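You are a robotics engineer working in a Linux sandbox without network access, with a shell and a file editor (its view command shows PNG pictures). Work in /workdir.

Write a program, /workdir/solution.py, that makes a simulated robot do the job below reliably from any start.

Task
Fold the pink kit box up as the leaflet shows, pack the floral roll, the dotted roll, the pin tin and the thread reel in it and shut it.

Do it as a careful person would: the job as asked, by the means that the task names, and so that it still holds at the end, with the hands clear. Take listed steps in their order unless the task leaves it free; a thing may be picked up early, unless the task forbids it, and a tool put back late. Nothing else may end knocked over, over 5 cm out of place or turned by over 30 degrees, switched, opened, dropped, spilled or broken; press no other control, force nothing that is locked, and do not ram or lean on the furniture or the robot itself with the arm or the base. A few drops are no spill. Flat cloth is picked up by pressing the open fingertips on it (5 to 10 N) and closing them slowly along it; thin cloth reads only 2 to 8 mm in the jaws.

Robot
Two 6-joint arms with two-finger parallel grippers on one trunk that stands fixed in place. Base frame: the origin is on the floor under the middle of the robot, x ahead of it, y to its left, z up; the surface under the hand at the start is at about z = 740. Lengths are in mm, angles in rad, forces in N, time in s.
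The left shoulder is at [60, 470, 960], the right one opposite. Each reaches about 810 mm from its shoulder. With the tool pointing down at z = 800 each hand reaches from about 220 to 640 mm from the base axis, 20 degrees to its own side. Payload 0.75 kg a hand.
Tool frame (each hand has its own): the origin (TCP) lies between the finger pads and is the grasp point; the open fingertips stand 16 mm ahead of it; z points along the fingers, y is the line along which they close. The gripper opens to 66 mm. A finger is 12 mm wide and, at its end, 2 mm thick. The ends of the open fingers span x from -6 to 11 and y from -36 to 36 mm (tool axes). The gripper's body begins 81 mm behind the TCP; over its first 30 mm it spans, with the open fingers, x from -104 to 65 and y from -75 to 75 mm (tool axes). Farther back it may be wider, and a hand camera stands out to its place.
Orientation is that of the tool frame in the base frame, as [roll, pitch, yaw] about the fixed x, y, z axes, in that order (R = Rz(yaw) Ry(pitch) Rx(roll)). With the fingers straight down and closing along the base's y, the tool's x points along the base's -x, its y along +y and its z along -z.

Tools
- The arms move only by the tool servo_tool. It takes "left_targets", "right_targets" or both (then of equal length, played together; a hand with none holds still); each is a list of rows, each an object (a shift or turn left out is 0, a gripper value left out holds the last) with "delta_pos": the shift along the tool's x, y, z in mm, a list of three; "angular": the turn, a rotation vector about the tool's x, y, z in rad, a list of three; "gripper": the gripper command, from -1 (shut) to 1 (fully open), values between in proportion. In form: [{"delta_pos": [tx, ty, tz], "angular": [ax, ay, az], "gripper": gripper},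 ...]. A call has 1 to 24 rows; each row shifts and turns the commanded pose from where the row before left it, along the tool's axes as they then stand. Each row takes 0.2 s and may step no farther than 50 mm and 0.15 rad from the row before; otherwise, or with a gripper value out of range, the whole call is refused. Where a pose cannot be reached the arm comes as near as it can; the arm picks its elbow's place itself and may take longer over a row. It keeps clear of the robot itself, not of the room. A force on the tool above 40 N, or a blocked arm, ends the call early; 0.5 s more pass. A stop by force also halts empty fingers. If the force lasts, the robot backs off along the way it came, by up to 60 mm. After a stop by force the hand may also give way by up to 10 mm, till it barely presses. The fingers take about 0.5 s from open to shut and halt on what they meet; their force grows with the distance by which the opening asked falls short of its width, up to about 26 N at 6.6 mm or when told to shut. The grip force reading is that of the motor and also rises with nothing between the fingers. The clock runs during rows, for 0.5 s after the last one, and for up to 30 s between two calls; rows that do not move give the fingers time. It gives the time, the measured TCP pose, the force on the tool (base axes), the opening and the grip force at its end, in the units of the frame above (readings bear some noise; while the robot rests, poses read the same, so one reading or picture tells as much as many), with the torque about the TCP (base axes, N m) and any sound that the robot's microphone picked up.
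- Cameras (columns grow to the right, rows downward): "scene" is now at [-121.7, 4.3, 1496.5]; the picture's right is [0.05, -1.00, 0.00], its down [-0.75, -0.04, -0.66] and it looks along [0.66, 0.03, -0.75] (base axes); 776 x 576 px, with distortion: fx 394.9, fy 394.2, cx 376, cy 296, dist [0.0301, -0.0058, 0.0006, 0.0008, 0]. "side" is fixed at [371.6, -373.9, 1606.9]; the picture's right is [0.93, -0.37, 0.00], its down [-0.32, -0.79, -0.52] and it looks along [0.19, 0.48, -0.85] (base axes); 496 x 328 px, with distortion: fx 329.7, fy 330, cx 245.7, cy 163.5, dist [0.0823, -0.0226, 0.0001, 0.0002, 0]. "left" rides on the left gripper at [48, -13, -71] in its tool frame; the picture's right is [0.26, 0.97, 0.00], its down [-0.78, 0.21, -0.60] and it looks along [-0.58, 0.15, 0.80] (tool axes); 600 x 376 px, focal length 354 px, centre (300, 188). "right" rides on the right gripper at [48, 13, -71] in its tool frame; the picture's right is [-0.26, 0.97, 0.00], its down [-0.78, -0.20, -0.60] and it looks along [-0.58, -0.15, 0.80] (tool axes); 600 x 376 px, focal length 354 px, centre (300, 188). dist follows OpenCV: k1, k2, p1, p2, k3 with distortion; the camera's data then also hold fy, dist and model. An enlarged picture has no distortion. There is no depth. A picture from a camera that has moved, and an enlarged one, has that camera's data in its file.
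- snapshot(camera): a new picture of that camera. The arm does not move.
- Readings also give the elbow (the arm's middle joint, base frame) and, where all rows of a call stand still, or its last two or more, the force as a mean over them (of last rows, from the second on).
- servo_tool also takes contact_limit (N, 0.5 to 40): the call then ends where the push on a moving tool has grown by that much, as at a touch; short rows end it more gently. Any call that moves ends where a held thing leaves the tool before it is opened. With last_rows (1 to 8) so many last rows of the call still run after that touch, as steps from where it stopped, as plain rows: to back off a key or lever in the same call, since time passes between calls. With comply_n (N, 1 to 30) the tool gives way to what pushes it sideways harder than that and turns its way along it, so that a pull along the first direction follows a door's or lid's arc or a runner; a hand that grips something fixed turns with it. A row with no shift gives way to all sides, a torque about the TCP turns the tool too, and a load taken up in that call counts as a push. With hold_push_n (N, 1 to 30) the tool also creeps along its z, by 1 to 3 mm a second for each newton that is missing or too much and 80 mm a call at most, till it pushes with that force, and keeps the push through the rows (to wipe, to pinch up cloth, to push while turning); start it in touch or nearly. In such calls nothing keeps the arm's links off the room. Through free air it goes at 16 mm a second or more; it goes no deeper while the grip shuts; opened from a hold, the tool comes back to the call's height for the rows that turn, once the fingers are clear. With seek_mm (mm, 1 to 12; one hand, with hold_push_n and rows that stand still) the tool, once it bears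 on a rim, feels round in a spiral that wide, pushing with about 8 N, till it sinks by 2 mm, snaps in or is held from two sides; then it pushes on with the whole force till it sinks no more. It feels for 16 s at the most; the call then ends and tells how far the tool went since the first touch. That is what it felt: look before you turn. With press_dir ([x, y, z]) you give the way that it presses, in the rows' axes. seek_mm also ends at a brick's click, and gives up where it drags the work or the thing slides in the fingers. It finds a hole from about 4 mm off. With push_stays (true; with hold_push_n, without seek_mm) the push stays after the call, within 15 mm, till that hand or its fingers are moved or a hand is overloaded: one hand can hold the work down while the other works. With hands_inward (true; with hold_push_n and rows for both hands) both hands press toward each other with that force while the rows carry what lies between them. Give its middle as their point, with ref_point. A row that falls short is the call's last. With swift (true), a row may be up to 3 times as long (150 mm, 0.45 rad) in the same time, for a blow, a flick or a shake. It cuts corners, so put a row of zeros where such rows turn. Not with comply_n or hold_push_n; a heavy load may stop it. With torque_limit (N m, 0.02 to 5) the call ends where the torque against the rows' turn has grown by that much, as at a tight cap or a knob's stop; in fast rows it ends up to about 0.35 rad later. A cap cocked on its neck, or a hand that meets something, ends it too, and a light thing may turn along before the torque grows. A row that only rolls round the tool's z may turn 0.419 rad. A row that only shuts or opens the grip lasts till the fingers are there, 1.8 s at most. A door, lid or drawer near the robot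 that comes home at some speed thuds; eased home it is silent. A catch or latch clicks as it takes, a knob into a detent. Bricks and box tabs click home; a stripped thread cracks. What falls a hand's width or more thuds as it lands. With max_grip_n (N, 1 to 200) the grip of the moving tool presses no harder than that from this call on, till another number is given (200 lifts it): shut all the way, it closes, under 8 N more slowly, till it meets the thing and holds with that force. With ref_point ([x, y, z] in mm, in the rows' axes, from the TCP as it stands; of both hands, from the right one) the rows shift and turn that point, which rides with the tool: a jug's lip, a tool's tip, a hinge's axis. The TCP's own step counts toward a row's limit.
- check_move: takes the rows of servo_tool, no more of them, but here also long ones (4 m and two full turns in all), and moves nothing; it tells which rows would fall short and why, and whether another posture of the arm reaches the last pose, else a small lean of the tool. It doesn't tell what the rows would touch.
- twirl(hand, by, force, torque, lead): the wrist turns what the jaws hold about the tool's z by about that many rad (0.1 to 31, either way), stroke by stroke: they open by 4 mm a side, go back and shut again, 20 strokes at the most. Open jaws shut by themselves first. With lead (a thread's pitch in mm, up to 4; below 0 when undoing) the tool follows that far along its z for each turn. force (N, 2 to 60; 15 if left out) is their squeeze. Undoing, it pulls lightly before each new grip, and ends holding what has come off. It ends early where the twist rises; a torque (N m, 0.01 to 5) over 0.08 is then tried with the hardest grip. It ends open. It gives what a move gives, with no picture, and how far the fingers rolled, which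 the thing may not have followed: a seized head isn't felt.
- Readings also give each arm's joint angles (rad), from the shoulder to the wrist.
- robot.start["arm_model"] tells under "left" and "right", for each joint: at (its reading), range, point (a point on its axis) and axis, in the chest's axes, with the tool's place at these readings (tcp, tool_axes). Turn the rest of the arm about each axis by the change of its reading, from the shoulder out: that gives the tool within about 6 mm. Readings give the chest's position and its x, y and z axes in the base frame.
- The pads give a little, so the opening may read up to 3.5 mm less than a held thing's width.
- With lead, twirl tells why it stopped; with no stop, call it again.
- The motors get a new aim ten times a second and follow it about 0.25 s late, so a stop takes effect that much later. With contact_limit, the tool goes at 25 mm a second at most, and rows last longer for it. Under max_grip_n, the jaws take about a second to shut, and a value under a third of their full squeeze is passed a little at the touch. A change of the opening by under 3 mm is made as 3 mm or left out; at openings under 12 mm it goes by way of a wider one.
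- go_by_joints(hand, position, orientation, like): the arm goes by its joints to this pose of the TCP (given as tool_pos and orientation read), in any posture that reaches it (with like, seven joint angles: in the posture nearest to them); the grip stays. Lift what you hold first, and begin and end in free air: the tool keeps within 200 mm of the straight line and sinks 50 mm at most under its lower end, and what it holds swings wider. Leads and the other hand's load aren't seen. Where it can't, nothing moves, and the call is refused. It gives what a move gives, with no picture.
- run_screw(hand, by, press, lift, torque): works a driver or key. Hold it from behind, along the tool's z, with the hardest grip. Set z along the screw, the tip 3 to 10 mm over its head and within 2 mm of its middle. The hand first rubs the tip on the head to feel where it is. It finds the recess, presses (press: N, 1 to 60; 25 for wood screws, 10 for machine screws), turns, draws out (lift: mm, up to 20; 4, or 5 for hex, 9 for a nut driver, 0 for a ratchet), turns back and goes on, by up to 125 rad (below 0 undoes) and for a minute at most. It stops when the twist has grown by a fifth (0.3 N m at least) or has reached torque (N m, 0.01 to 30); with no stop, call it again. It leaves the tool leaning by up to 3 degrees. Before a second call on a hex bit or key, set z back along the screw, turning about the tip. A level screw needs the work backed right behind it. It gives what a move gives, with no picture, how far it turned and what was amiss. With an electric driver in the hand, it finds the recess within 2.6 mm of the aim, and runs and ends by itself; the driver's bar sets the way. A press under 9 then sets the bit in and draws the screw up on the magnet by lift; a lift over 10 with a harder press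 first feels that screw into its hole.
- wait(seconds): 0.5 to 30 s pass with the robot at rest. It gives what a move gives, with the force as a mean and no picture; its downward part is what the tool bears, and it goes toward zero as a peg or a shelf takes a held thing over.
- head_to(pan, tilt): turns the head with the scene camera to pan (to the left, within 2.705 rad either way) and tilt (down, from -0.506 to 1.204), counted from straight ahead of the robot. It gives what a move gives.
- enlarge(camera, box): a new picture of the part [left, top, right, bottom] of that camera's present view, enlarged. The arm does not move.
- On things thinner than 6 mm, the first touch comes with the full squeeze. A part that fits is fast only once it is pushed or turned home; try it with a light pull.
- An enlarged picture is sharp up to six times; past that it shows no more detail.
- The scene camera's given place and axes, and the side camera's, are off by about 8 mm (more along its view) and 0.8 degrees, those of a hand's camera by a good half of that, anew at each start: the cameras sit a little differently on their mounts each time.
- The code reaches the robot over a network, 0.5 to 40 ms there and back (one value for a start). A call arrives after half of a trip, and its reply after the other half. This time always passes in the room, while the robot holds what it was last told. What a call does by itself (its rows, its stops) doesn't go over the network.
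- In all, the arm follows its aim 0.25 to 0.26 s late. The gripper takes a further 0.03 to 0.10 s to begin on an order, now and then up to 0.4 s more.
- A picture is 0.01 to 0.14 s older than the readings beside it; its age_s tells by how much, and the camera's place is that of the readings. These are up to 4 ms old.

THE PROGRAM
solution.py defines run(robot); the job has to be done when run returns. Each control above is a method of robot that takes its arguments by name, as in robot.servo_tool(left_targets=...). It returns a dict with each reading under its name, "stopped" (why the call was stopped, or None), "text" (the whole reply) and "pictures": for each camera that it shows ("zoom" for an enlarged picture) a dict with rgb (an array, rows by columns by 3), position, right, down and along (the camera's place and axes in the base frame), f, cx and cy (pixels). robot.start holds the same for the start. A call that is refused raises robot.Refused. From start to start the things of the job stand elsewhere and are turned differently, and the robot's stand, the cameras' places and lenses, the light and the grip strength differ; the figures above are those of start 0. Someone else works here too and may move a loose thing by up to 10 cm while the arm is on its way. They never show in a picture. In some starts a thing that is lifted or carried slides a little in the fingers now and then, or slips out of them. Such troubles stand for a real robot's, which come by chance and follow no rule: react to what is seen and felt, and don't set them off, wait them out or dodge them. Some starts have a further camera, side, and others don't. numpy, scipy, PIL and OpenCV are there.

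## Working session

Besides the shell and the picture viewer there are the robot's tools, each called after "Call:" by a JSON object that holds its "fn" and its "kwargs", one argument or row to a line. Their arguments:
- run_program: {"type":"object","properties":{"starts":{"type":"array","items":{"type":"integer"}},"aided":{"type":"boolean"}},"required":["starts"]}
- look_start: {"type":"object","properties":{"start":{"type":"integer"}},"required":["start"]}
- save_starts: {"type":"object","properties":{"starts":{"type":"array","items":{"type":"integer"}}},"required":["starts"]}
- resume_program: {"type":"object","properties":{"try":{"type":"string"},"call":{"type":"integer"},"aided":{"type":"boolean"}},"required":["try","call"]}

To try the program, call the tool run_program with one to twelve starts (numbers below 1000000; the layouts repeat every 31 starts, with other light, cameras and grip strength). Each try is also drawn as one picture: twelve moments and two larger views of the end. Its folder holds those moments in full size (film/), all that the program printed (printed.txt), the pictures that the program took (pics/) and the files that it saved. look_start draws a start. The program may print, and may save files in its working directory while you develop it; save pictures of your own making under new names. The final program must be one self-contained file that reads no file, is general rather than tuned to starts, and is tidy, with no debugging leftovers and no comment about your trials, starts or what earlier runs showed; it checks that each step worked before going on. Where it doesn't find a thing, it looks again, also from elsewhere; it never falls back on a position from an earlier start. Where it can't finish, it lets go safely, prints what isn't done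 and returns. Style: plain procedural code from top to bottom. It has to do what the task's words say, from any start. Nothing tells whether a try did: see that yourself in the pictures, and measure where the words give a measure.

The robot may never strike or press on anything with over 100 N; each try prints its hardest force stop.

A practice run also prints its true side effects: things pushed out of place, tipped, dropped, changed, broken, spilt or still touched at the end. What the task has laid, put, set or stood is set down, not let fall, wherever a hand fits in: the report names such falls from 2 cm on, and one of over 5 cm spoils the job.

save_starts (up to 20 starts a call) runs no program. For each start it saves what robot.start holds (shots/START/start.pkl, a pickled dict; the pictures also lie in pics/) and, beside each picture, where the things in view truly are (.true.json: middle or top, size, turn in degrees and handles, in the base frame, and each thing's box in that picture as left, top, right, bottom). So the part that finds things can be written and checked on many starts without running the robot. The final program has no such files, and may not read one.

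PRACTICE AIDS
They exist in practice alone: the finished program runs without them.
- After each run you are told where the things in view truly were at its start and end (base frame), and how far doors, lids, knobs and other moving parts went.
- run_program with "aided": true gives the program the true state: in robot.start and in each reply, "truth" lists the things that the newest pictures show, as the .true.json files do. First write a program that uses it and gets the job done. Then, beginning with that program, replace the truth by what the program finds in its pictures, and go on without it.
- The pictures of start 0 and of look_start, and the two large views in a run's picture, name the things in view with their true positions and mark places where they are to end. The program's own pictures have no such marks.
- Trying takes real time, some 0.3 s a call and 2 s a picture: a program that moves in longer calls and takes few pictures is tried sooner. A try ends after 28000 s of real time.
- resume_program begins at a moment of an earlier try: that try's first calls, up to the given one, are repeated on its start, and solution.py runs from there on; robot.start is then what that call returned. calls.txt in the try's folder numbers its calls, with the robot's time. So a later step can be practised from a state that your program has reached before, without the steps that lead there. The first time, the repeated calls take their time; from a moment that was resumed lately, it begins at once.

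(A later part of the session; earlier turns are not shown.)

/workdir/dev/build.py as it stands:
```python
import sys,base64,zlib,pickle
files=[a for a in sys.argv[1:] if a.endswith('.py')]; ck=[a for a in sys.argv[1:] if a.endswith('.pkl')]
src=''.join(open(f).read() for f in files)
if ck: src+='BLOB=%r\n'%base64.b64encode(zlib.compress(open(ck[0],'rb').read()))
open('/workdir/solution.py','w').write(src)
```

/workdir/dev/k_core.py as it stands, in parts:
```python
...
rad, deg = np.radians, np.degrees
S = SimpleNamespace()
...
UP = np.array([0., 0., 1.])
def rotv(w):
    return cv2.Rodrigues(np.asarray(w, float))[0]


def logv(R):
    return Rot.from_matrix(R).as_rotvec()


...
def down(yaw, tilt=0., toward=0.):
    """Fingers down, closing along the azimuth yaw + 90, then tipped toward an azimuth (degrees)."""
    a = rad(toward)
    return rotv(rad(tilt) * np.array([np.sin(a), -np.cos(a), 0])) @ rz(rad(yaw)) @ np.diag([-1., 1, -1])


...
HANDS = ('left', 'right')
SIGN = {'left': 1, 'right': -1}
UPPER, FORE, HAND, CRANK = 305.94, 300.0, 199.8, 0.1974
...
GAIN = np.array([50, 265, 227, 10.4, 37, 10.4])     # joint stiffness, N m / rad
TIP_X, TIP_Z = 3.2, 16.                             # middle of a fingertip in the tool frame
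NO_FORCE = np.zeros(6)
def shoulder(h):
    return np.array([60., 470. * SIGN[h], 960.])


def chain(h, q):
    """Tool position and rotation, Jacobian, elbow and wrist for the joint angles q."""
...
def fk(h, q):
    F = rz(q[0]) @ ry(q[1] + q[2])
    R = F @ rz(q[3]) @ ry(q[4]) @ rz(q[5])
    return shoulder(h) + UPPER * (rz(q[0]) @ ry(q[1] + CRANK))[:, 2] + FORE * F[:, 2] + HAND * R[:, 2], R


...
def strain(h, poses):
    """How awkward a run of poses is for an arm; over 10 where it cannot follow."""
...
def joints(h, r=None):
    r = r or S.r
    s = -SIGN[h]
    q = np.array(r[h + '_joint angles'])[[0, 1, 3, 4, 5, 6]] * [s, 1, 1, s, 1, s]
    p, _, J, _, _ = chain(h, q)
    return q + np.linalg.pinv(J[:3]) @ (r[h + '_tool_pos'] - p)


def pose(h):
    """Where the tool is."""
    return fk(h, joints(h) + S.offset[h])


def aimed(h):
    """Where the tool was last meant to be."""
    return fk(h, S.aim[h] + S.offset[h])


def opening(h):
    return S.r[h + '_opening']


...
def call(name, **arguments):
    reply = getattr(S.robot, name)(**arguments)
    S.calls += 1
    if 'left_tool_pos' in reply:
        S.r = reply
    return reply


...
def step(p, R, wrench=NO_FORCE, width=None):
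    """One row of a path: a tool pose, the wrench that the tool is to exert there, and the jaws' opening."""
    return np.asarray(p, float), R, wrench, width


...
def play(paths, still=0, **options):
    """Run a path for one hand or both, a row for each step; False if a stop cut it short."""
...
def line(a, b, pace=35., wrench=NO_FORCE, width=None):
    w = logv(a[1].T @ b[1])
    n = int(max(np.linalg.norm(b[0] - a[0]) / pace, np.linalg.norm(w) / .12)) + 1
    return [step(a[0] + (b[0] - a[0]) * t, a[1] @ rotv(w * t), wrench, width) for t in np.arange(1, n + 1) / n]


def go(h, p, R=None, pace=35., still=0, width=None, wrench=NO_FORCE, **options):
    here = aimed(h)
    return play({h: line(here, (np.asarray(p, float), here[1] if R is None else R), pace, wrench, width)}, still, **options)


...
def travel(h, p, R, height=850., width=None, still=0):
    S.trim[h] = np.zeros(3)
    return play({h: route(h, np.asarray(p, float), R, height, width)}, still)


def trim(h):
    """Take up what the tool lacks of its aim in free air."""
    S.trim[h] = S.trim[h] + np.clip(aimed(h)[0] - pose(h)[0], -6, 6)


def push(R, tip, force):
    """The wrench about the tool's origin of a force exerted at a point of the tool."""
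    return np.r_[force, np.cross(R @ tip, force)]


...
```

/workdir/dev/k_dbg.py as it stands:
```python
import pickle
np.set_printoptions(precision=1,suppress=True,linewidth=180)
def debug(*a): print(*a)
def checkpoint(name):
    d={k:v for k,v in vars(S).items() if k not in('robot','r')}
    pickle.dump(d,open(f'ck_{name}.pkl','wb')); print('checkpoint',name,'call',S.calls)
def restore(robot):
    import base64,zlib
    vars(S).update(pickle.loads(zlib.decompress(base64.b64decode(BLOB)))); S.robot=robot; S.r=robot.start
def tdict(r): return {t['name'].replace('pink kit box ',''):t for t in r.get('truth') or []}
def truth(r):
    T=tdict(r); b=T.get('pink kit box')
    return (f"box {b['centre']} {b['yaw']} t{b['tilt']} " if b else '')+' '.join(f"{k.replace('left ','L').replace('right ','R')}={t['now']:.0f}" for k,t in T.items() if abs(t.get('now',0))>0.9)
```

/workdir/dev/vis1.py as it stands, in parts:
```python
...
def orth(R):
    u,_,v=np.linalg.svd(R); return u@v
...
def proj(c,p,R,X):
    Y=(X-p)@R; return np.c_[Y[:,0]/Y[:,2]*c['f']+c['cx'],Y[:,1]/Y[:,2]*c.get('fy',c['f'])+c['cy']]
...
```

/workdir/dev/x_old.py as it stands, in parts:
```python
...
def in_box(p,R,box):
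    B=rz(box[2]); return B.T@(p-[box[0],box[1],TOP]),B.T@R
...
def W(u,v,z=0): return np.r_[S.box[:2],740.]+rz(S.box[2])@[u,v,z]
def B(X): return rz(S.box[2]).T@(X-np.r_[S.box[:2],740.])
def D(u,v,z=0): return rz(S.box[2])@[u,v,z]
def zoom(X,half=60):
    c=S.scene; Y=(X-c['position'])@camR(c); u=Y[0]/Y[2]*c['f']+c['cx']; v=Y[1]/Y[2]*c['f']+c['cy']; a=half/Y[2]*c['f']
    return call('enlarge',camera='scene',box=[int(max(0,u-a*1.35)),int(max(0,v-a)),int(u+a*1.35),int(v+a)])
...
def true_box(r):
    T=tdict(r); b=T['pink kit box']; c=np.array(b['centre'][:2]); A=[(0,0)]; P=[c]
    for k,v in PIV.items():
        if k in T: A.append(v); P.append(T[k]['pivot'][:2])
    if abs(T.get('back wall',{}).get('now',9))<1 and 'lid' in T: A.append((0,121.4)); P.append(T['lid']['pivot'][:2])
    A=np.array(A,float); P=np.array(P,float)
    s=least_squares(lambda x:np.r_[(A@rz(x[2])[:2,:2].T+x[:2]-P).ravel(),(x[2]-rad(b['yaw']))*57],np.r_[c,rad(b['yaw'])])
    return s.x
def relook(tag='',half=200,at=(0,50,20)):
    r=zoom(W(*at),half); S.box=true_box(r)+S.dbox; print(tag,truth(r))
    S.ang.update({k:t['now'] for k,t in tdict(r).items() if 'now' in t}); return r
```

View /workdir/m.png

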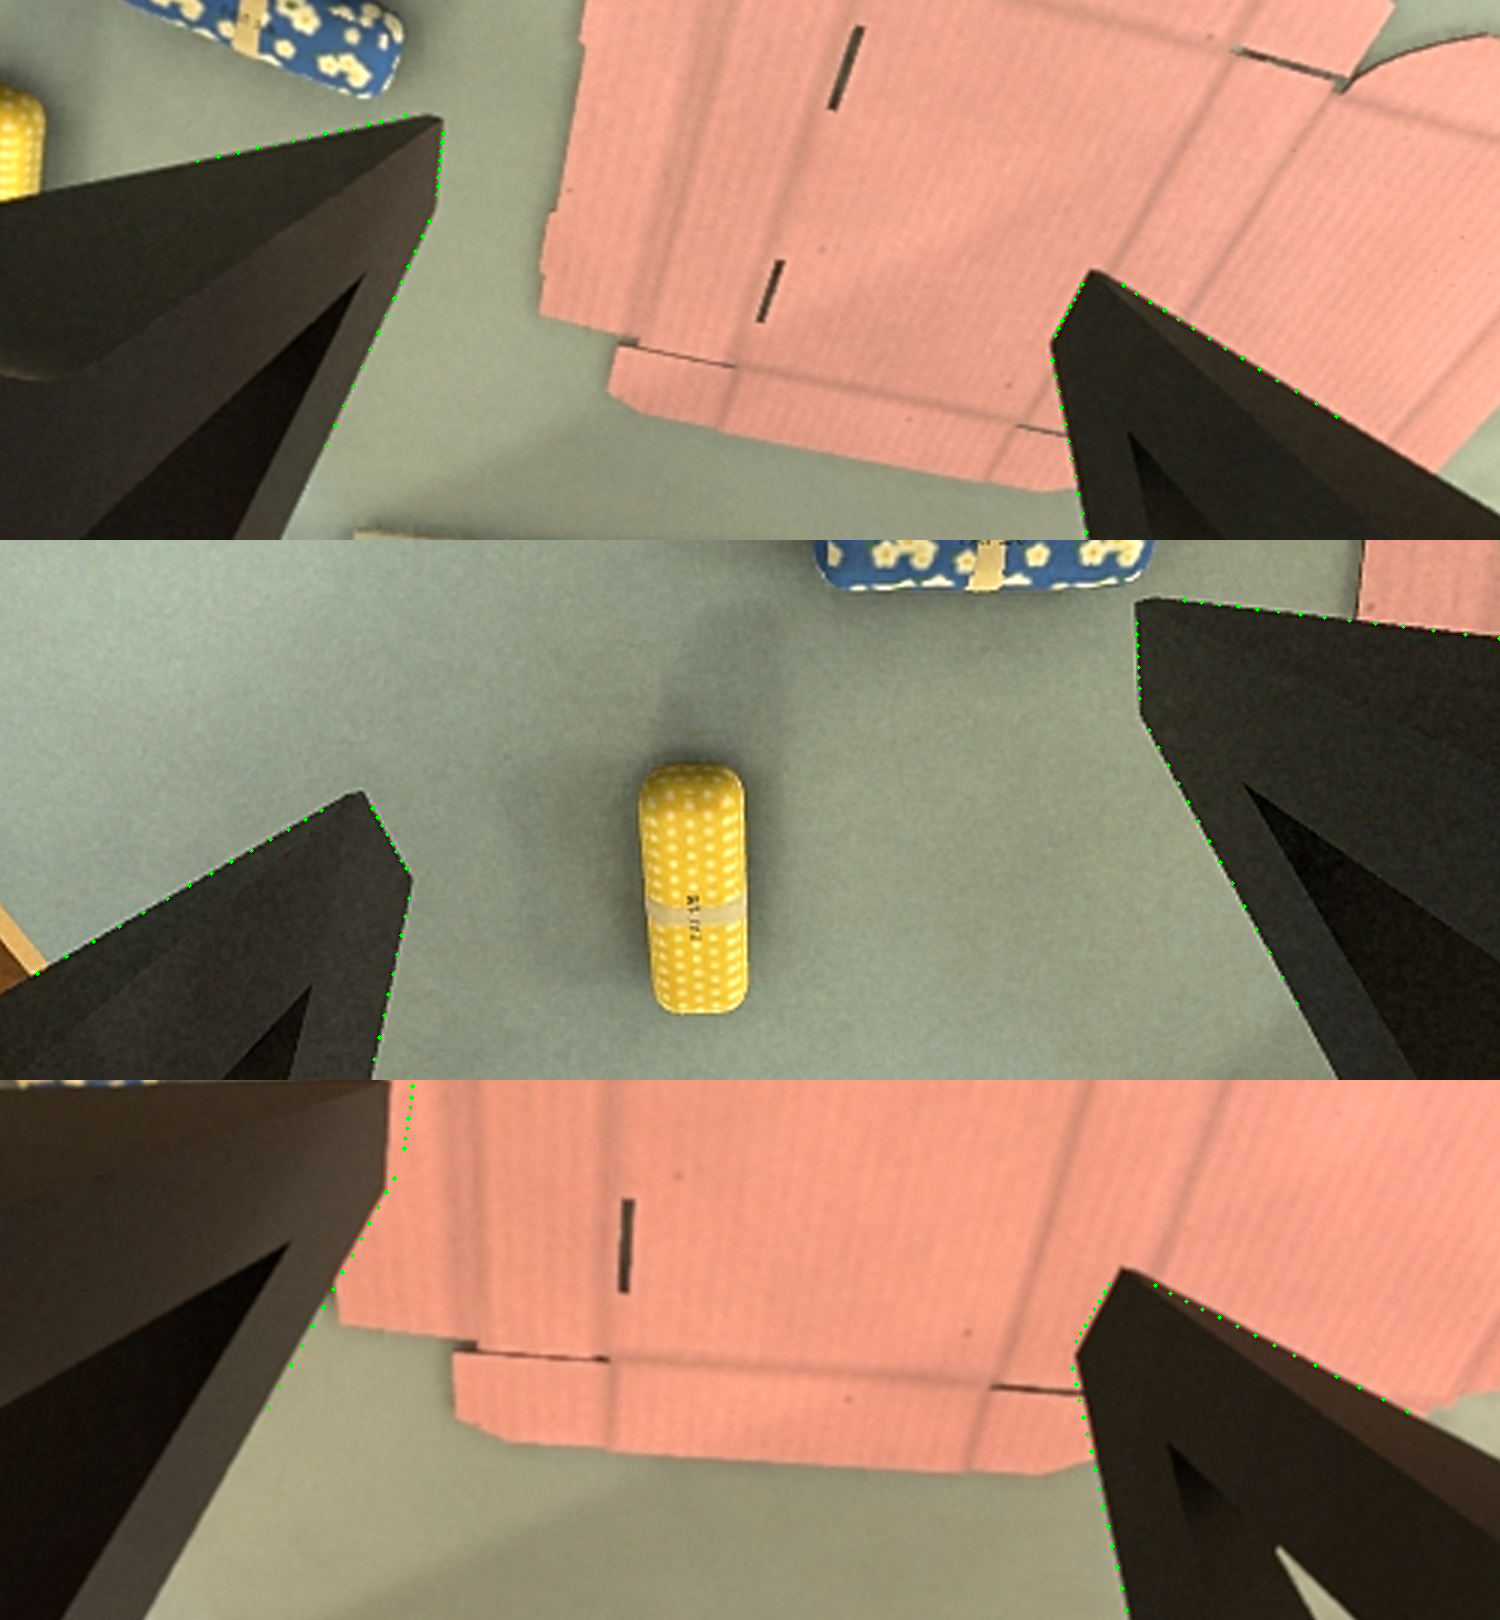

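```bash
cd /workdir/dev; cat > a8.py <<'E'
exec(open('k_core.py').read()); exec(open('k_dbg.py').read()); exec(open('vis1.py').read()); exec(open('x_old.py').read())
import glob,sys
np.set_printoptions(precision=2)
NOM={h:(np.array([48,-13*s,-71.]),orth(np.array([[.256*s,-.7758,-.5767],[.9667,.2055*s,.1527*s],[0,-.5966,.8025]]))) for h,s in SIGN.items()}
def pts(w=66):
    xa,xc,t,s1,s2,s3,s4=7.3,-2.35,2.55,.25,.29,.26,.05; out=[]; k=np.linspace(2,20,6)[:,None]
    for s in (1,-1):
        y=s*w/2
        out+= [np.array([xa,y+s*t,16])+k*[s1,s*s2,-1], np.array([xc,y,16])+np.linspace(.15,.85,5)[:,None]*[xa-xc,0,0], np.array([xc,y,16])+k*[-s3,s*s4,-1]]
    return np.vstack(out)
def field(g):
    g=cv2.GaussianBlur(g.astype('f4'),(0,0),.8); bg=np.percentile(g[:200,150:450],50); fg=np.median(np.r_[g[300:,:60].ravel(),g[300:,540:].ravel()])
    m=g<fg+.5*(bg-fg); m=np.pad(m,((0,1),(1,1)),constant_values=True)
    lab,n=ndi.label(m); m=ndi.binary_fill_holes(lab==lab[-1,5])[:-1,1:-1]
    return ndi.distance_transform_edt(~m)-ndi.distance_transform_edt(m)+np.where(m,.5,-.5)
def grav(h,q):
    p,R,J,e,w=chain(h,q); s=shoulder(h); pv=np.array([s,s,e,w,w,w]); g=np.zeros(6)
    for last,mass,at in ((1,.8,s+(e-s)*.65),(3,.9,(e+w)/2),(5,.75,p+R@[-15,0,-115])): g[:last+1]+=np.sum(J[3:].T*np.cross(at-pv,[0,0,-9.81e-3*mass]),1)[:last+1]
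    return g
def test(run,ck):
    d=pickle.load(open(f'../runs/{run}/{ck}','rb')); views=d['views']; tb=d['box']-d['dbox']
    F={h:field(np.max([cv2.imread(f).max(2) for f in sorted(glob.glob(f'../runs/{run}/pics/*_{h}.png'))],0)) for h in HANDS}; P=pts()
    for h in HANDS:
      V=[(joints(h,r),grav(h,joints(h,r)),c,f) for hh,r,c,f in views if hh==h]; c=V[0][2]
      for name,sg,sb,fing,sbox in (('plain',1e-7,1e-7,0,50),('fing',1e-7,1e-7,1,50),('fing+sag',1,1e-7,1,50),('fing+play',1e-7,1,1,50),('both',1,1,1,50),('both truebox',1,1,1,.3)):
        sig=np.r_[[.03]*6,[4]*3,[.006]*3,sbox,sbox,sbox/250,sg*np.array([1e-5,.003,.005,.01,.01,.02]),sb*np.array([1e-5,1e-5,1e-5,.005,.005,.005])]
        def res(y):
            x=y*sig; box=tb+x[12:15]; out=[y]; pc,Rc=NOM[h][0]+x[6:9],rotv(x[9:12])@NOM[h][1]
            u=proj(c,pc,Rc,P); out.append(fing*ndi.map_coordinates(F[h],[u[:,1],u[:,0]],order=1,mode='nearest')/1.5)
            for q,g,_,(p,R,L) in V:
                p1,R1=fk(h,q+x[:6]+x[15:21]*g+x[21:27]*np.tanh(g/.03)); p1,R1=in_box(p1+R1@pc,R1@Rc,box); out.append(L@np.r_[p1-p,logv(R1@R.T)])
            return np.concatenate(out)
        s=least_squares(res,np.zeros(27),loss='soft_l1',f_scale=2); x=s.x*sig
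        print(h[0],name,'cost %.0f'%s.cost,'off',deg(x[:6]),'mount',x[6:9],deg(x[9:12]),'box',x[12:15]*[1,1,57],*(['sag',deg(x[16:21])] if sg==1 else []),*(['play',deg(x[24:])] if sb==1 else []))
if __name__=='__main__': test('019_start23','ck_cal.pkl')
E
time python3 a8.py
```

```text
l plain cost 35 off [-0.06 -0.2   0.31  1.08 -2.32  3.89] mount [ 9.15 -2.91 -6.64] [-0.17  0.21  0.11] box [7.34 2.1  0.04]
l fing cost 53 off [-0.05 -0.28  0.41  1.06 -2.35  3.98] mount [ 7.99 -3.22 -6.49] [-0.2   0.28  0.04] box [7.51 1.77 0.01]
l fing+sag cost 50 off [-0.05 -0.32 -0.09  1.08 -2.35  3.99] mount [ 7.98 -3.17 -6.44] [-0.2   0.28  0.05] box [ 7.44  1.98 -0.03] sag [ 0.    0.17  0.    0.25 -0.07]
l fing+play cost 50 off [-0.05 -0.25  0.33  1.06 -2.29  4.01] mount [ 7.99 -3.23 -6.41] [-0.24  0.28  0.04] box [ 7.64  1.82 -0.03] play [ 0.01  0.07 -0.01]
l both cost 50 off [-0.05 -0.33  0.09  1.08 -2.34  3.98] mount [ 7.99 -3.17 -6.44] [-0.21  0.28  0.05] box [ 7.45  1.98 -0.02] sag [ 0.    0.11 -0.12  0.02 -0.01] play [ 0.02  0.05 -0.01]
l both truebox cost 73 off [-0.6  -1.7   1.45  0.99 -2.93  3.58] mount [ 7.85 -2.87 -6.39] [-0.1   0.34  0.11] box [ 1.02 -0.13 -0.09] sag [ 0.08  0.1  -0.1  -0.16 -0.21] play [-0.01  0.04 -0.14]
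r plain cost 14 off [-0.21 -0.06 -0.38  3.41  0.09  0.33] mount [-0.24 -0.27  5.62] [-0.16 -0.14  0.01] box [-9.3   7.61  0.76]
r fing cost 33 off [-0.21 -0.2  -0.36  3.43  0.11  0.05] mount [-1.66 -0.72  7.09] [-0.16 -0.07  0.23] box [-8.58  8.75  0.83]
r fing+sag cost 31 off [-0.21 -0.6   0.5   3.46  0.17  0.03] mount [-1.67 -0.66  7.15] [-0.12 -0.09  0.24] box [-8.65  8.84  0.82] sag [ 0.05 -0.25  0.04 -0.05  0.69]
r fing+play cost 32 off [-0.21 -0.1  -0.56  3.45  0.21  0.01] mount [-1.66 -0.69  7.12] [-0.15 -0.08  0.24] box [-8.5   9.09  0.83] play [0.04 0.01 0.09]
r both cost 30 off [-0.21 -0.53  0.47  3.47  0.22  0.01] mount [-1.67 -0.65  7.16] [-0.11 -0.09  0.25] box [-8.59  9.03  0.82] sag [ 0.04 -0.27 -0.12 -0.01  0.19] play [0.05 0.01 0.08]
r both truebox cost 47 off [-1.05 -1.31  1.08  3.51 -0.06  0.01] mount [-1.57 -0.75  7.1 ] [-0.15 -0.1   0.21] box [ 0.34  1.41 -0.  ] sag [ 0.07 -0.18 -0.03 -0.12  0.04] play [ 0.03 -0.   -0.08]
real	0m7.184s
user	0m7.147s
sys	0m0.212s
```

```bash
cd /workdir/dev
sed -i 's/TIP_X, TIP_Z = 3.2, 16. /TIP_X, TIP_Z = 2.5, 16. /' k_core.py
cat > a9.py <<'E'
from a8 import *
run='019_start23'; d=pickle.load(open(f'../runs/{run}/ck_cal.pkl','rb')); tb=d['box']-d['dbox']; P=pts()
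F={h:field(np.max([cv2.imread(f).max(2) for f in sorted(glob.glob(f'../runs/{run}/pics/*_{h}.png'))],0)) for h in HANDS}
sig=np.r_[([.03]*6+[4]*3+[.006]*3)*2,50,50,.2]; V=[(h,joints(h,r),f) for h,r,c,f in d['views']]; c=d['views'][0][2]
def res(y):
    x=y*sig; out=[y]
    for h,a in zip(HANDS,(x[:12],x[12:24])):
        pc,Rc=NOM[h][0]+a[6:9],rotv(a[9:])@NOM[h][1]; u=proj(c,pc,Rc,P); out.append(ndi.map_coordinates(F[h],[u[:,1],u[:,0]],order=1,mode='nearest')/1.5)
        for hh,q,(p,R,L) in V:
            if hh==h: p1,R1=fk(h,q+a[:6]); p1,R1=in_box(p1+R1@pc,R1@Rc,tb+x[24:]); out.append(L@np.r_[p1-p,logv(R1@R.T)])
    return np.concatenate(out)
s=least_squares(res,np.zeros(27),loss='soft_l1',f_scale=2); x=s.x*sig; print(s.cost,x[24:])
d['offset']={'left':x[:6],'right':x[12:18]}; d['mount']={'left':x[6:12],'right':x[18:24]}; d['box']=tb+x[24:]; d['dbox']=x[24:]; d['views']=[]
pickle.dump(d,open('ck23.pkl','wb'))
E
python3 a9.py
cat > x_fold.py <<'E'
def section(h,H,n,skew):
    """Poses in the plane across a crease: the hinge point H, outward direction n (box frame)."""
    n3=np.array([*n,0.]); out=D(*n); axis=np.cross(out,UP); az=deg(np.arctan2(out[1],out[0])); best=None
    at=lambda a,z:W(*(np.r_[H,0]+n3*a+[0,0,z]))
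    for s in (1,-1):
        R0=down(az-90*s+skew); cost=strain(h,[(at(0,25),rotv(axis*rad(t))@R0) for t in (0,-25,0,20,42)])
        if best is None or cost<best[0]: best=cost,s,R0
    cost,s,R0=best; c=np.cos(rad(skew))
    def way(t,w,a,z,F=0,width=None):
        R=rotv(axis*rad(t))@R0; tip=np.array([TIP_X,-s*(w/2/c+(2.5 if t>5 and w>0 else 0)),TIP_Z])
        return step(at(a,z)-R@tip,R,push(R,tip,-F*UP),width)
    return way,cost
def pinch_path(way,L,d,t0,a0,a1,P):
    E=lambda a:np.array([L*np.cos(rad(a))+1.5*np.sin(rad(a))+d,L*np.sin(rad(a))-1.5*np.cos(rad(a))-1.5])
    depth=E(a0)@[-np.sin(rad(t0)),np.cos(rad(t0))]; path=[]
    for a in np.linspace(a0,a1,int((a1-a0)/4)+2):
        e=E(a); r=np.linalg.norm(e); t=deg(np.arctan2(e[1],e[0])-np.arcsin(depth/r)); w=np.sqrt(r*r-depth**2)-1
        path.append(way(t,w,-d+(-2.5 if t>5 else 0),2.5,P))
    return path,t,w
def lift(h,H,n,L,d=10,skew=15,up=.3,N=11,P=19,tops=(27,66),look=False):
    way,cost=section(h,H,n,skew); c=np.cos(rad(skew)); w=min(65*c,L+d+6); t0=-deg(np.arcsin((3.1-up)/(L+d)))
    travel(h,*way(t0,w,-d,30)[:2],width=w/c); go(h,*way(t0,w,-d,9)[:2],pace=12,still=1); trim(h)
    play({h:[way(t0,w,-d,6),way(t0,w,-d,3),way(t0,w,-d,2.5,P/2),way(t0,w,-d,2.5,P)]},still=1)
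    a0=0
    for k,a1 in enumerate(tops):
        path,t,w1=pinch_path(way,L,d,t0,a0,a1,P)
        play({h:[path[0][:3]+(0,)]},still=4,max_grip_n=N); o=opening(h)
        play({h:path[1:]}); print('pinch',k,'cost %.1f'%cost,'t %.0f'%t,'w0',o,'w %.1f'%(w1/c),opening(h),S.r[h+'_gripper_force'],truth(zoom(W(*H,20),100)) if look else '')
        last=k==len(tops)-1; w2=min(65*c,w1+(16 if last else 8))
        if last: play({h:[way(t,w2,-d-2.5,2.5,P/2,w2/c),way(t,w2,-d-2.5,2.5,0),way(t,w2,-d-2.5,8,0)]})
        else: play({h:[way(t,w,-d-2.5,2.5,P,w/c)]*2+[way(x,w,-d-(2.5 if x>5 else 0),2.5,P) for x in np.linspace(t,t0+1,5)[1:]]}); t0+=1
        a0=a1-17
    play({h:line(aimed(h),way(10,w2,-d,50)[:2],15)})
def stand(h,H,n,a0,a1,s=15,F=3,look=False):
    way,cost=section(h,H,n,0); g=min(90,a0+13)
    P=lambda a,r,F=0,width=None:way(a-90,0,r*np.cos(rad(a)),1.5+r*np.sin(rad(a)),F,width)
    travel(h,*P(g,62)[:2],height=800,width=42); go(h,*P(g,s)[:2],pace=16,still=1); trim(h)
    play({h:[P(g,s,0,0)]},still=3,max_grip_n=200); o=opening(h)
    play({h:[P(a,s,F) for a in np.linspace(g,a1,int((a1-g)/5)+2)[1:]]},still=1)
    print('stand','cost %.1f'%cost,o,opening(h),truth(zoom(W(*H,20),100)) if look else '')
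    play({h:[P(a1-8,s),P(a1-16,s,0,30),P(a1-16,s),P(a1-16,s+20),P(a1-16,s+45),P(a1-16,s+70)]})
E
cat > e15.py <<'E'
def run(robot):
    restore(robot); h='left'
    for s in (-1,1):
        lift(h,(s*101.5,20),(s,0),45.7,look=True); relook('lifted'); k='left side' if s<0 else 'right side'
        if S.ang[k]>35: stand(h,(s*101.5,20),(s,0),S.ang[k],108,look=True); relook('stood')
    travel(h,[330,480,950],down(0)); relook('end'); checkpoint('sides')
E
python3 build.py k_core.py k_dbg.py vis1.py x_old.py x_fold.py e15.py ck23.pkl
```

```text
88.4774578048194 [ 6.35  0.34 -0.01]
```

Call:
{"fn": "resume_program", "kwargs": {
  "try": "runs/019_start23",
  "call": 39,
  "aided": true
}}

```text
start 23: the program ran to its end; ended at 115 s after 28 calls; force stops 0; side effects: none; picture: runs/020_start23/film.png
truly, at the start (base frame, mm): pink kit box middle [433.0, 218.0, 741.0], turned -5.0 degrees; floral roll middle [382.0, -68.0, 754.0], turned -16.0 degrees; pink kit box inside top [433.0, 220.0, 743.0], turned -5.0 degrees; dotted roll middle [484.0, -190.0, 754.0], turned 75.0 degrees; pin tin middle [279.0, -169.0, 750.0], turned -100.0 degrees; thread reel middle [299.0, -107.0, 757.0], turned 174.0 degrees; pink kit box left front ear middle [301.0, 127.0, 741.0], turned to -0.0 degrees (shut 90.0, open 0.0); pink kit box inner wall middle [421.0, 68.0, 741.0], turned to 0.0 degrees (shut 90.0, open 0.0); pink kit box left side middle [309.0, 228.0, 741.0], turned to 0.0 degrees (shut 90.0, open 0.0); pink kit box wall top middle [423.0, 94.0, 741.0], turned to -0.0 degrees (shut 90.0, open 0.0); pink kit box front wall middle [425.0, 119.0, 741.0], turned to -0.0 degrees (shut 90.0, open 0.0); pink kit box left back ear middle [317.0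, 327.0, 741.0], turned to 0.0 degrees (shut 90.0, open 0.0); pink kit box right front ear middle [548.0, 107.0, 741.0], turned to -0.0 degrees (shut 90.0, open 0.0); pink kit box back wall middle [440.0, 317.0, 741.0], turned to -0.0 degrees (shut 90.0, open 0.0)
truly, at the end (base frame, mm): pink kit box middle [438.0, 217.0, 742.0], turned -4.0 degrees; floral roll middle [382.0, -68.0, 754.0], turned -16.0 degrees; pink kit box inside top [438.0, 219.0, 743.0], turned -4.0 degrees; dotted roll middle [484.0, -190.0, 754.0], turned 75.0 degrees; pin tin middle [279.0, -169.0, 750.0], turned -100.0 degrees; thread reel middle [299.0, -107.0, 757.0], turned 174.0 degrees; pink kit box left lid wing middle [338.0, 421.0, 742.0], turned to 0.0 degrees (shut 90.0, open 0.0); pink kit box lid flap middle [458.0, 499.0, 741.0], turned to 0.0 degrees (shut 90.0, open 0.0); pink kit box lid middle [452.0, 410.0, 742.0], turned to 0.0 degrees (shut 90.0, open 0.0); pink kit box left back ear middle [321.0, 325.0, 742.0], turned to 0.1 degrees (shut 90.0, open 0.0); pink kit box back wall middle [445.0, 316.0, 742.0], turned to -0.0 degrees (shut 90.0, open 0.0); pink kit box right lid wing middle [566.0, 405.0, 742.0], turned to 0.0 degrees (shut 90.0, open 0.0); pink kit box left side middle [314.0, 226.0, 742.0], turned to 0.3 degrees (shut 90.0, open 0.0); pink kit box right back ear middle [569.0, 307.0, 742.0], turned to 0.1 degrees (shut 90.0, open 0.0); pink kit box left front ear middle [307.0, 125.0, 742.0], turned to 0.1 degrees (shut 90.0, open 0.0); pink kit box right side middle [562.0, 208.0, 742.0], turned to 0.4 degrees (shut 90.0, open 0.0)
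truly, parts that move: pink kit box left front ear turns from 90 (shut) to 0 (open) degrees: -0 at the start, -0 to 0.1 on the way, 0.1 at the end; pink kit box inner wall turns from 90 (shut) to 0 (open) degrees: 0 at the start, 0 to 0 on the way, -0 at the end; pink kit box left side turns from 90 (shut) to 0 (open) degrees: 0 at the start, 0 to 0.3 on the way, 0.3 at the end; pink kit box wall top turns from 90 (shut) to 0 (open) degrees: -0 at the start, -0 to -0 on the way, 0 at the end; pink kit box front wall turns from 90 (shut) to 0 (open) degrees: -0 at the start, -0 to 0.1 on the way, 0.1 at the end; pink kit box left back ear turns from 90 (shut) to 0 (open) degrees: 0 at the start, 0 to 0.1 on the way, 0.1 at the end; pink kit box right front ear turns from 90 (shut) to 0 (open) degrees: -0 at the start, -0 to 0.2 on the way, 0.2 at the end; pink kit box back wall turns from 90 (shut) to 0 (open) degrees: -0 at the start, -0 to 0.1 on the way, -0 at the end
pinch 0 cost 1.0 t 19 w0 57.4 w 55.3 32.9 0.1 box [431.0, 218.0, 741.0] -5.0 t0 
pinch 1 cost 1.0 t 45 w0 57.2 w 49.9 0.0 12.5 box [429.0, 218.0, 741.0] -5.0 t0 
lifted box [438.0, 217.0, 742.0] -5.0 t0 
pinch 0 cost 10.3 t 19 w0 58.5 w 55.3 27.0 0.0 box [442.0, 217.0, 741.0] -5.0 t0 
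pinch 1 cost 10.3 t 45 w0 56.0 w 49.9 0.0 25.3 box [441.0, 218.0, 741.0] -4.0 t0 
lifted box [438.0, 217.0, 742.0] -4.0 t0 
end box [438.0, 217.0, 742.0] -4.0 t0 
checkpoint sides call 67
```

```bash
cd /workdir/dev; cat > e16.py <<'E'
def study(h,H,n,L,d=10,skew=15,up=.3,N=11,P=19,steps=(0,3,6,9,12,12,15),name='left side'):
    way,cost=section(h,H,n,skew); c=np.cos(rad(skew)); w=min(65*c,L+d+6); t0=-deg(np.arcsin((3.1-up)/(L+d)))
    travel(h,*way(t0,w,-d,30)[:2],height=770,width=w/c); go(h,*way(t0,w,-d,9)[:2],pace=12,still=1); trim(h)
    play({h:[way(t0,w,-d,6),way(t0,w,-d,3),way(t0,w,-d,2.5,P/2),way(t0,w,-d,2.5,P)]},still=1)
    out=[]
    for k,a1 in enumerate(steps):
        path,t,w1=pinch_path(way,L,d,t0,0,max(a1,.01),P)
        if k==0: play({h:[path[0][:3]+(0,)]},still=4,max_grip_n=N)
        elif a1==steps[k-1]: call('wait',seconds=3)
        else: play({h:path[-1:]})
        a=tdict(call('snapshot',camera=h))[name]['now']; p,R=pose(h); o=opening(h)
        I,O=sorted([B(p+R@[2.5,s*o/2,16]) for s in (1,-1)],key=lambda X:X[:2]@n); e=np.array([(O[:2]-H)@n,O[2]-1.5])
        out.append('%.1f(%.1f i%.1f w%.1f F%.0f)'%(a,-e[0]*np.sin(rad(a))+e[1]*np.cos(rad(a)),I[2],o,S.r[h+'_gripper_force']))
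        if o<w1/c-6: break
    play({h:[way(t,w,-d,2.5,P,w/c)]*2+[way(t,w,-d,8),way(t,w,-d,30)]})
    print(f'skew{skew} up{up} N{N} P{P}',*out); S.box=true_box(call('snapshot',camera=h))+S.dbox
def run(robot):
    restore(robot); h='left'; A=(h,(-101.5,20),(-1,0),45.7)
    for o in ({},{'up':-1},{'up':1.2},{'skew':-15},{'skew':30},{'N':15,'P':24,'up':-.5},{'N':7,'P':14,'up':-.5},{'skew':7}): study(*A,**o)
E
python3 build.py k_core.py k_dbg.py vis1.py x_old.py x_fold.py e16.py ck23.pkl
```

```text
(no output)
```

Call:
{"fn": "resume_program", "kwargs": {
  "try": "runs/019_start23",
  "call": 39,
  "aided": true
}}

```text
start 23: the program ran to its end; ended at 181 s after 130 calls; force stops 1, the hardest at 48 N; side effects: none; picture: runs/021_start23/film.png
truly, at the start (base frame, mm): pink kit box middle [433.0, 218.0, 741.0], turned -5.0 degrees; floral roll middle [382.0, -68.0, 754.0], turned -16.0 degrees; pink kit box inside top [433.0, 220.0, 743.0], turned -5.0 degrees; dotted roll middle [484.0, -190.0, 754.0], turned 75.0 degrees; pin tin middle [279.0, -169.0, 750.0], turned -100.0 degrees; thread reel middle [299.0, -107.0, 757.0], turned 174.0 degrees; pink kit box left front ear middle [301.0, 127.0, 741.0], turned to -0.0 degrees (shut 90.0, open 0.0); pink kit box inner wall middle [421.0, 68.0, 741.0], turned to 0.0 degrees (shut 90.0, open 0.0); pink kit box left side middle [309.0, 228.0, 741.0], turned to 0.0 degrees (shut 90.0, open 0.0); pink kit box wall top middle [423.0, 94.0, 741.0], turned to -0.0 degrees (shut 90.0, open 0.0); pink kit box front wall middle [425.0, 119.0, 741.0], turned to -0.0 degrees (shut 90.0, open 0.0); pink kit box left back ear middle [317.0, 327.0, 741.0], turned to 0.0 degrees (shut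 90.0, open 0.0); pink kit box right front ear middle [548.0, 107.0, 741.0], turned to -0.0 degrees (shut 90.0, open 0.0); pink kit box back wall middle [440.0, 317.0, 741.0], turned to -0.0 degrees (shut 90.0, open 0.0)
truly, at the end (base frame, mm): pink kit box middle [448.0, 211.0, 742.0], turned -6.0 degrees; floral roll middle [382.0, -68.0, 754.0], turned -16.0 degrees; dotted roll middle [484.0, -190.0, 754.0], turned 75.0 degrees; pin tin middle [279.0, -169.0, 750.0], turned -100.0 degrees; thread reel middle [299.0, -107.0, 757.0], turned 174.0 degrees; pink kit box left side middle [324.0, 223.0, 742.0], turned to 0.0 degrees (shut 90.0, open 0.0); pink kit box left back ear middle [335.0, 322.0, 742.0], turned to 0.2 degrees (shut 90.0, open 0.0); pink kit box left front ear middle [314.0, 122.0, 742.0], turned to 0.1 degrees (shut 90.0, open 0.0); pink kit box back wall middle [458.0, 310.0, 742.0], turned to 0.0 degrees (shut 90.0, open 0.0); pink kit box front wall middle [438.0, 112.0, 742.0], turned to 0.1 degrees (shut 90.0, open 0.0); pink kit box left lid wing middle [354.0, 418.0, 742.0], turned to 0.0 degrees (shut 90.0, open 0.0); pink kit box wall top middle [436.0, 87.0, 742.0], turned to -0.0 degrees (shut 90.0, open 0.0); pink kit box inner wall middle [433.0, 61.0, 742.0], turned to -0.0 degrees (shut 90.0, open 0.0); pink kit box lid middle [467.0, 403.0, 742.0], turned to -0.0 degrees (shut 90.0, open 0.0); pink kit box right side middle [572.0, 199.0, 742.0], turned to 0.0 degrees (shut 90.0, open 0.0); pink kit box right back ear middle [581.0, 297.0, 742.0], turned to 0.0 degrees (shut 90.0, open 0.0)
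truly, parts that move: pink kit box left front ear turns from 90 (shut) to 0 (open) degrees: -0 at the start, -0 to 0.1 on the way, 0.1 at the end; pink kit box inner wall turns from 90 (shut) to 0 (open) degrees: 0 at the start, 0 to 0 on the way, -0 at the end; pink kit box left side turns from 90 (shut) to 0 (open) degrees: 0 at the start, 0 to 14.7 on the way, 0 at the end; pink kit box wall top turns from 90 (shut) to 0 (open) degrees: -0 at the start, -0 to -0 on the way, -0 at the end; pink kit box front wall turns from 90 (shut) to 0 (open) degrees: -0 at the start, -0 to 0.1 on the way, 0.1 at the end; pink kit box left back ear turns from 90 (shut) to 0 (open) degrees: 0 at the start, 0 to 0.2 on the way, 0.2 at the end; pink kit box right front ear turns from 90 (shut) to 0 (open) degrees: -0 at the start, -0 to -0 on the way, -0 at the end; pink kit box back wall turns from 90 (shut) to 0 (open) degrees: -0 at the start, -0 to 0.1 on the way, 0 at the end
skew15 up0.3 N11 P19 0.1(0.5 i4.0 w57.0 F9) 2.4(0.5 i3.9 w56.8 F10) 5.5(0.7 i4.1 w56.8 F10) 0.2(6.5 i3.9 w50.4 F0)
skew15 up-1 N11 P19 0.3(-0.4 i3.9 w52.4 F10) 2.3(-0.1 i4.0 w52.4 F9) 4.9(-0.3 i3.9 w52.2 F9) 7.4(-0.2 i3.9 w52.1 F9) 10.1(0.1 i4.1 w51.9 F9) 10.1(0.2 i4.1 w51.9 F9) 12.6(0.4 i4.2 w51.7 F10)
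skew15 up1.2 N11 P19 0.1(1.5 i4.0 w56.2 F10) 0.0(3.5 i4.2 w44.6 F1)
skew-15 up0.3 N11 P19 0.7(0.2 i4.1 w56.8 F8) 3.3(-0.1 i3.9 w56.6 F8) 6.3(-0.0 i4.0 w56.4 F10) 8.9(-0.0 i4.1 w56.4 F9) 12.0(-0.0 i4.3 w56.2 F10) 11.9(0.1 i4.3 w56.2 F10) 14.7(0.1 i4.4 w56.0 F9)
skew30 up0.3 N11 P19 0.6(0.4 i4.0 w63.8 F9) 3.1(0.2 i3.7 w63.8 F9) 5.9(0.7 i4.0 w63.5 F9) 0.2(7.0 i4.1 w56.6 F2)
STOP stopped in row 1 (left hand): the force on the tool passed its limit at 48 N (the readings are from after the stop); the commanded pose is now the measured one
skew15 up-0.5 N15 P24 0.4(-0.0 i4.1 w55.5 F13) 1.1(1.6 i4.0 w60.4 F0) 1.1(3.3 i3.9 w55.9 F0) 1.1(5.5 i3.9 w55.7 F0) 1.1(7.9 i4.1 w55.7 F0) 1.1(8.0 i4.1 w55.7 F0) 1.1(10.2 i4.2 w55.5 F0)
skew15 up-0.5 N7 P14 1.1(-1.3 i4.0 w55.5 F7) 1.7(0.4 i4.0 w50.9 F5) 4.0(0.3 i3.9 w50.9 F5) 6.2(0.5 i4.0 w50.7 F4) 9.1(0.5 i3.9 w50.5 F13) 9.1(0.6 i3.8 w50.5 F7) 0.0(7.6 i4.2 w36.1 F0)
skew7 up0.3 N11 P19 0.2(-0.3 i4.0 w54.0 F9) 3.1(-0.3 i3.9 w53.8 F10) 5.2(-0.3 i3.9 w53.8 F9) 8.4(0.0 i4.0 w53.4 F9) 10.4(0.1 i4.0 w53.4 F9) 10.5(0.2 i4.0 w53.2 F9) 13.0(0.4 i4.1 w53.0 F10)
```

```bash
cd /workdir/dev; cat > e17.py <<'E'
def study(h,H,n,L,d=10,skew=15,up=-.5,N=11,P=17,lat=0,steps=(0,3,6,9,12,15),name='left side'):
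    way0,cost=section(h,H,n,skew); c=np.cos(rad(skew)); w=min(65*c,L+d+5); t0=-deg(np.arcsin((3.1-up)/(L+d))); out3=D(*n); axis=np.cross(out3,UP)
    def way(t,w,a,z,F=0,width=None,l=lat):
        x=way0(t,w,a,z,F,width); return (x[0],x[1],x[2]+push(x[1],np.array([0,0,16.]),-out3*l*(F>0)),x[3])
    travel(h,*way(t0,w,-d,30)[:2],height=770,width=w/c); go(h,*way(t0,w,-d,9)[:2],pace=12,still=1); trim(h)
    play({h:[way(t0,w,-d,6),way(t0,w,-d,3.5),way(t0,w,-d,3.5,P/2,l=0),way(t0,w,-d,3.5,P,l=0)]},still=1)
    out=[]
    for k,a1 in enumerate(steps):
        path,t,w1=pinch_path(lambda t,w,a,z,F:way(t,w,a,3.5,F),L,d,t0,0,max(a1,.01),P)
        if k==0: play({h:[path[0][:3]+(0,)]},still=4,max_grip_n=N)
        else: play({h:path[-1:]})
        p,R=pose(h); o=opening(h); F=-np.array(S.r[h+'_force']); M=-np.array(S.r[h+'_ft_torque'])+np.cross(HAND*R[:,2],F)/1000
        I=min([p+R@[2.5,s*o/2,16] for s in (1,-1)],key=lambda X:X@out3); r=(I-(p-HAND*R[:,2]))/1000
        fl=(M-np.cross(r,[0,0,F[2]]))@axis/(np.cross(r,-out3)@axis)
        out.append('%d(l%.1f r%.0f z%.0f w%.1f F%.0f)'%(a1,fl,-F@out3,-F[2],o,S.r[h+'_gripper_force']))
        if o<w1/c-7 or S.r[h+'_gripper_force']<2.5: out[-1]='SLIP'; break
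    play({h:[way(t,w,-d,3.5,P,w/c,0)]*2+[way(t,w,-d,8),way(t,w,-d,30)]}); b=S.box
    r=call('snapshot',camera=h); S.box=true_box(r)+S.dbox
    print(f'skew{skew} lat{lat} N{N}',*out,'moved %.0f'%(-(S.box-b)[:2]@out3[:2]),truth(r)[33:])
def run(robot):
    restore(robot); h='left'; A=(h,(-101.5,20),(-1,0),45.7)
    for k in (15,-15,0):
        for lat in (0,3,-3,-6): study(*A,lat=lat,skew=k)
E
python3 build.py k_core.py k_dbg.py vis1.py x_old.py x_fold.py e17.py ck23.pkl
```

```text
(no output)
```

Call:
{"fn": "resume_program", "kwargs": {
  "try": "runs/019_start23",
  "call": 39,
  "aided": true
}}

```text
start 23: the program ran to its end; ended at 203 s after 121 calls; force stops 1, the hardest at 48 N; side effects: none; picture: runs/022_start23/film.png
truly, at the start (base frame, mm): pink kit box middle [433.0, 218.0, 741.0], turned -5.0 degrees; floral roll middle [382.0, -68.0, 754.0], turned -16.0 degrees; pink kit box inside top [433.0, 220.0, 743.0], turned -5.0 degrees; dotted roll middle [484.0, -190.0, 754.0], turned 75.0 degrees; pin tin middle [279.0, -169.0, 750.0], turned -100.0 degrees; thread reel middle [299.0, -107.0, 757.0], turned 174.0 degrees; pink kit box left front ear middle [301.0, 127.0, 741.0], turned to -0.0 degrees (shut 90.0, open 0.0); pink kit box inner wall middle [421.0, 68.0, 741.0], turned to 0.0 degrees (shut 90.0, open 0.0); pink kit box left side middle [309.0, 228.0, 741.0], turned to 0.0 degrees (shut 90.0, open 0.0); pink kit box wall top middle [423.0, 94.0, 741.0], turned to -0.0 degrees (shut 90.0, open 0.0); pink kit box front wall middle [425.0, 119.0, 741.0], turned to -0.0 degrees (shut 90.0, open 0.0); pink kit box left back ear middle [317.0, 327.0, 741.0], turned to 0.0 degrees (shut 90.0, open 0.0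); pink kit box right front ear middle [548.0, 107.0, 741.0], turned to -0.0 degrees (shut 90.0, open 0.0); pink kit box back wall middle [440.0, 317.0, 741.0], turned to -0.0 degrees (shut 90.0, open 0.0)
truly, at the end (base frame, mm): pink kit box middle [439.0, 197.0, 742.0], turned -8.0 degrees; floral roll middle [382.0, -68.0, 754.0], turned -16.0 degrees; pink kit box inside top [439.0, 199.0, 743.0], turned -8.0 degrees; dotted roll middle [484.0, -190.0, 754.0], turned 75.0 degrees; pin tin middle [279.0, -169.0, 750.0], turned -100.0 degrees; thread reel middle [299.0, -107.0, 757.0], turned 174.0 degrees; pink kit box left side middle [316.0, 215.0, 742.0], turned to 0.6 degrees (shut 90.0, open 0.0); pink kit box left back ear middle [331.0, 313.0, 742.0], turned to 0.1 degrees (shut 90.0, open 0.0); pink kit box left front ear middle [301.0, 115.0, 742.0], turned to 0.1 degrees (shut 90.0, open 0.0); pink kit box back wall middle [453.0, 295.0, 742.0], turned to -0.0 degrees (shut 90.0, open 0.0); pink kit box front wall middle [424.0, 99.0, 742.0], turned to 0.1 degrees (shut 90.0, open 0.0); pink kit box left lid wing middle [355.0, 408.0, 742.0], turned to 0.0 degrees (shut 90.0, open 0.0); pink kit box wall top middle [421.0, 73.0, 742.0], turned to -0.0 degrees (shut 90.0, open 0.0); pink kit box inner wall middle [417.0, 48.0, 742.0], turned to -0.0 degrees (shut 90.0, open 0.0); pink kit box lid middle [467.0, 388.0, 742.0], turned to -0.0 degrees (shut 90.0, open 0.0); pink kit box right side middle [562.0, 179.0, 742.0], turned to 0.0 degrees (shut 90.0, open 0.0)
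truly, parts that move: pink kit box left front ear turns from 90 (shut) to 0 (open) degrees: -0 at the start, -0 to 0.1 on the way, 0.1 at the end; pink kit box inner wall turns from 90 (shut) to 0 (open) degrees: 0 at the start, 0 to 0 on the way, -0 at the end; pink kit box left side turns from 90 (shut) to 0 (open) degrees: 0 at the start, 0 to 14.2 on the way, 0.6 at the end; pink kit box wall top turns from 90 (shut) to 0 (open) degrees: -0 at the start, -0 to -0 on the way, -0 at the end; pink kit box front wall turns from 90 (shut) to 0 (open) degrees: -0 at the start, -0 to 0.1 on the way, 0.1 at the end; pink kit box left back ear turns from 90 (shut) to 0 (open) degrees: 0 at the start, 0 to 0.1 on the way, 0.1 at the end; pink kit box right front ear turns from 90 (shut) to 0 (open) degrees: -0 at the start, -0 to -0 on the way, -0 at the end; pink kit box back wall turns from 90 (shut) to 0 (open) degrees: -0 at the start, -0 to -0 on the way, -0 at the end
skew15 lat0 N11 0(l8.2 r7 z27 w54.1 F9) 3(l7.1 r8 z25 w54.1 F9) 6(l7.6 r9 z25 w54.1 F9) 9(l8.0 r9 z25 w53.8 F9) 12(l7.5 r9 z24 w53.8 F8) 15(l5.8 r7 z26 w53.6 F9) moved 2  
skew15 lat3 N11 0(l13.5 r14 z30 w54.9 F10) 3(l11.4 r12 z27 w54.7 F8) 6(l13.0 r14 z29 w54.7 F9) 9(l12.2 r14 z27 w54.5 F9) 12(l11.9 r14 z26 w54.3 F9) 15(l11.3 r13 z26 w54.1 F9) moved 2  
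skew15 lat-3 N11 0(l2.8 r2 z26 w55.5 F10) 3(l2.4 r3 z24 w55.3 F9) 6(l1.3 r3 z23 w55.3 F8) 9(l1.7 r3 z23 w54.9 F8) SLIP moved -2  
STOP stopped in row 2 (left hand): the force on the tool passed its limit at 48 N (the readings are from after the stop); the commanded pose is now the measured one
skew15 lat-6 N11 0(l-3.4 r-4 z23 w55.3 F9) 3(l-4.1 r-3 z23 w55.3 F9) SLIP moved -7  Lside=1
skew-15 lat0 N11 0(l7.6 r5 z23 w50.9 F9) 3(l6.8 r8 z20 w50.7 F10) 6(l5.8 r7 z20 w50.7 F10) 9(l6.2 r8 z21 w50.5 F9) 12(l7.6 r9 z22 w50.4 F10) 15(l7.7 r10 z22 w50.2 F9) moved 3  
skew-15 lat3 N11 0(l11.1 r9 z21 w51.9 F10) 3(l9.7 r11 z21 w51.3 F9) 6(l9.6 r11 z20 w51.1 F10) 9(l8.0 r10 z16 w51.1 F9) 12(l7.7 r9 z14 w50.4 F8) 15(l8.4 r10 z15 w50.2 F9) moved 4  
skew-15 lat-3 N11 0(l1.3 r2 z23 w51.9 F9) 3(l1.7 r3 z23 w51.9 F9) 6(l0.7 r2 z21 w51.9 F9) 9(l1.2 r3 z23 w51.7 F10) 12(l0.3 r2 z21 w51.5 F9) 15(l1.3 r3 z22 w51.3 F9) moved 2  
skew-15 lat-6 N11 0(l-4.3 r-5 z20 w50.0 F9) 3(l-3.5 r-2 z20 w49.8 F8) 6(l-3.5 r-2 z20 w49.6 F9) 9(l-4.4 r-3 z19 w49.6 F10) 12(l-4.7 r-3 z18 w49.6 F9) SLIP moved -3  
skew0 lat0 N11 SLIP moved 3  
skew0 lat3 N11 0(l12.3 r11 z22 w50.2 F9) 3(l10.0 r11 z20 w50.0 F10) 6(l9.2 r10 z21 w50.0 F9) 9(l10.1 r12 z21 w49.8 F9) 12(l9.7 r11 z22 w49.8 F9) 15(l9.6 r11 z20 w49.6 F9) moved 4  
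skew0 lat-3 N11 0(l-0.6 r0 z19 w51.7 F9) 3(l-1.7 r-1 z18 w51.5 F9) 6(l-1.3 r-1 z19 w51.3 F9) 9(l0.2 r2 z16 w51.1 F9) 12(l-0.8 r1 z17 w51.1 F9) 15(l-0.9 r1 z17 w50.7 F9) moved -0  
skew0 lat-6 N11 0(l-3.0 r-3 z23 w47.9 F9) 3(l-3.4 r-2 z23 w47.9 F9) 6(l-3.4 r-2 z23 w47.7 F8) SLIP moved 0
```

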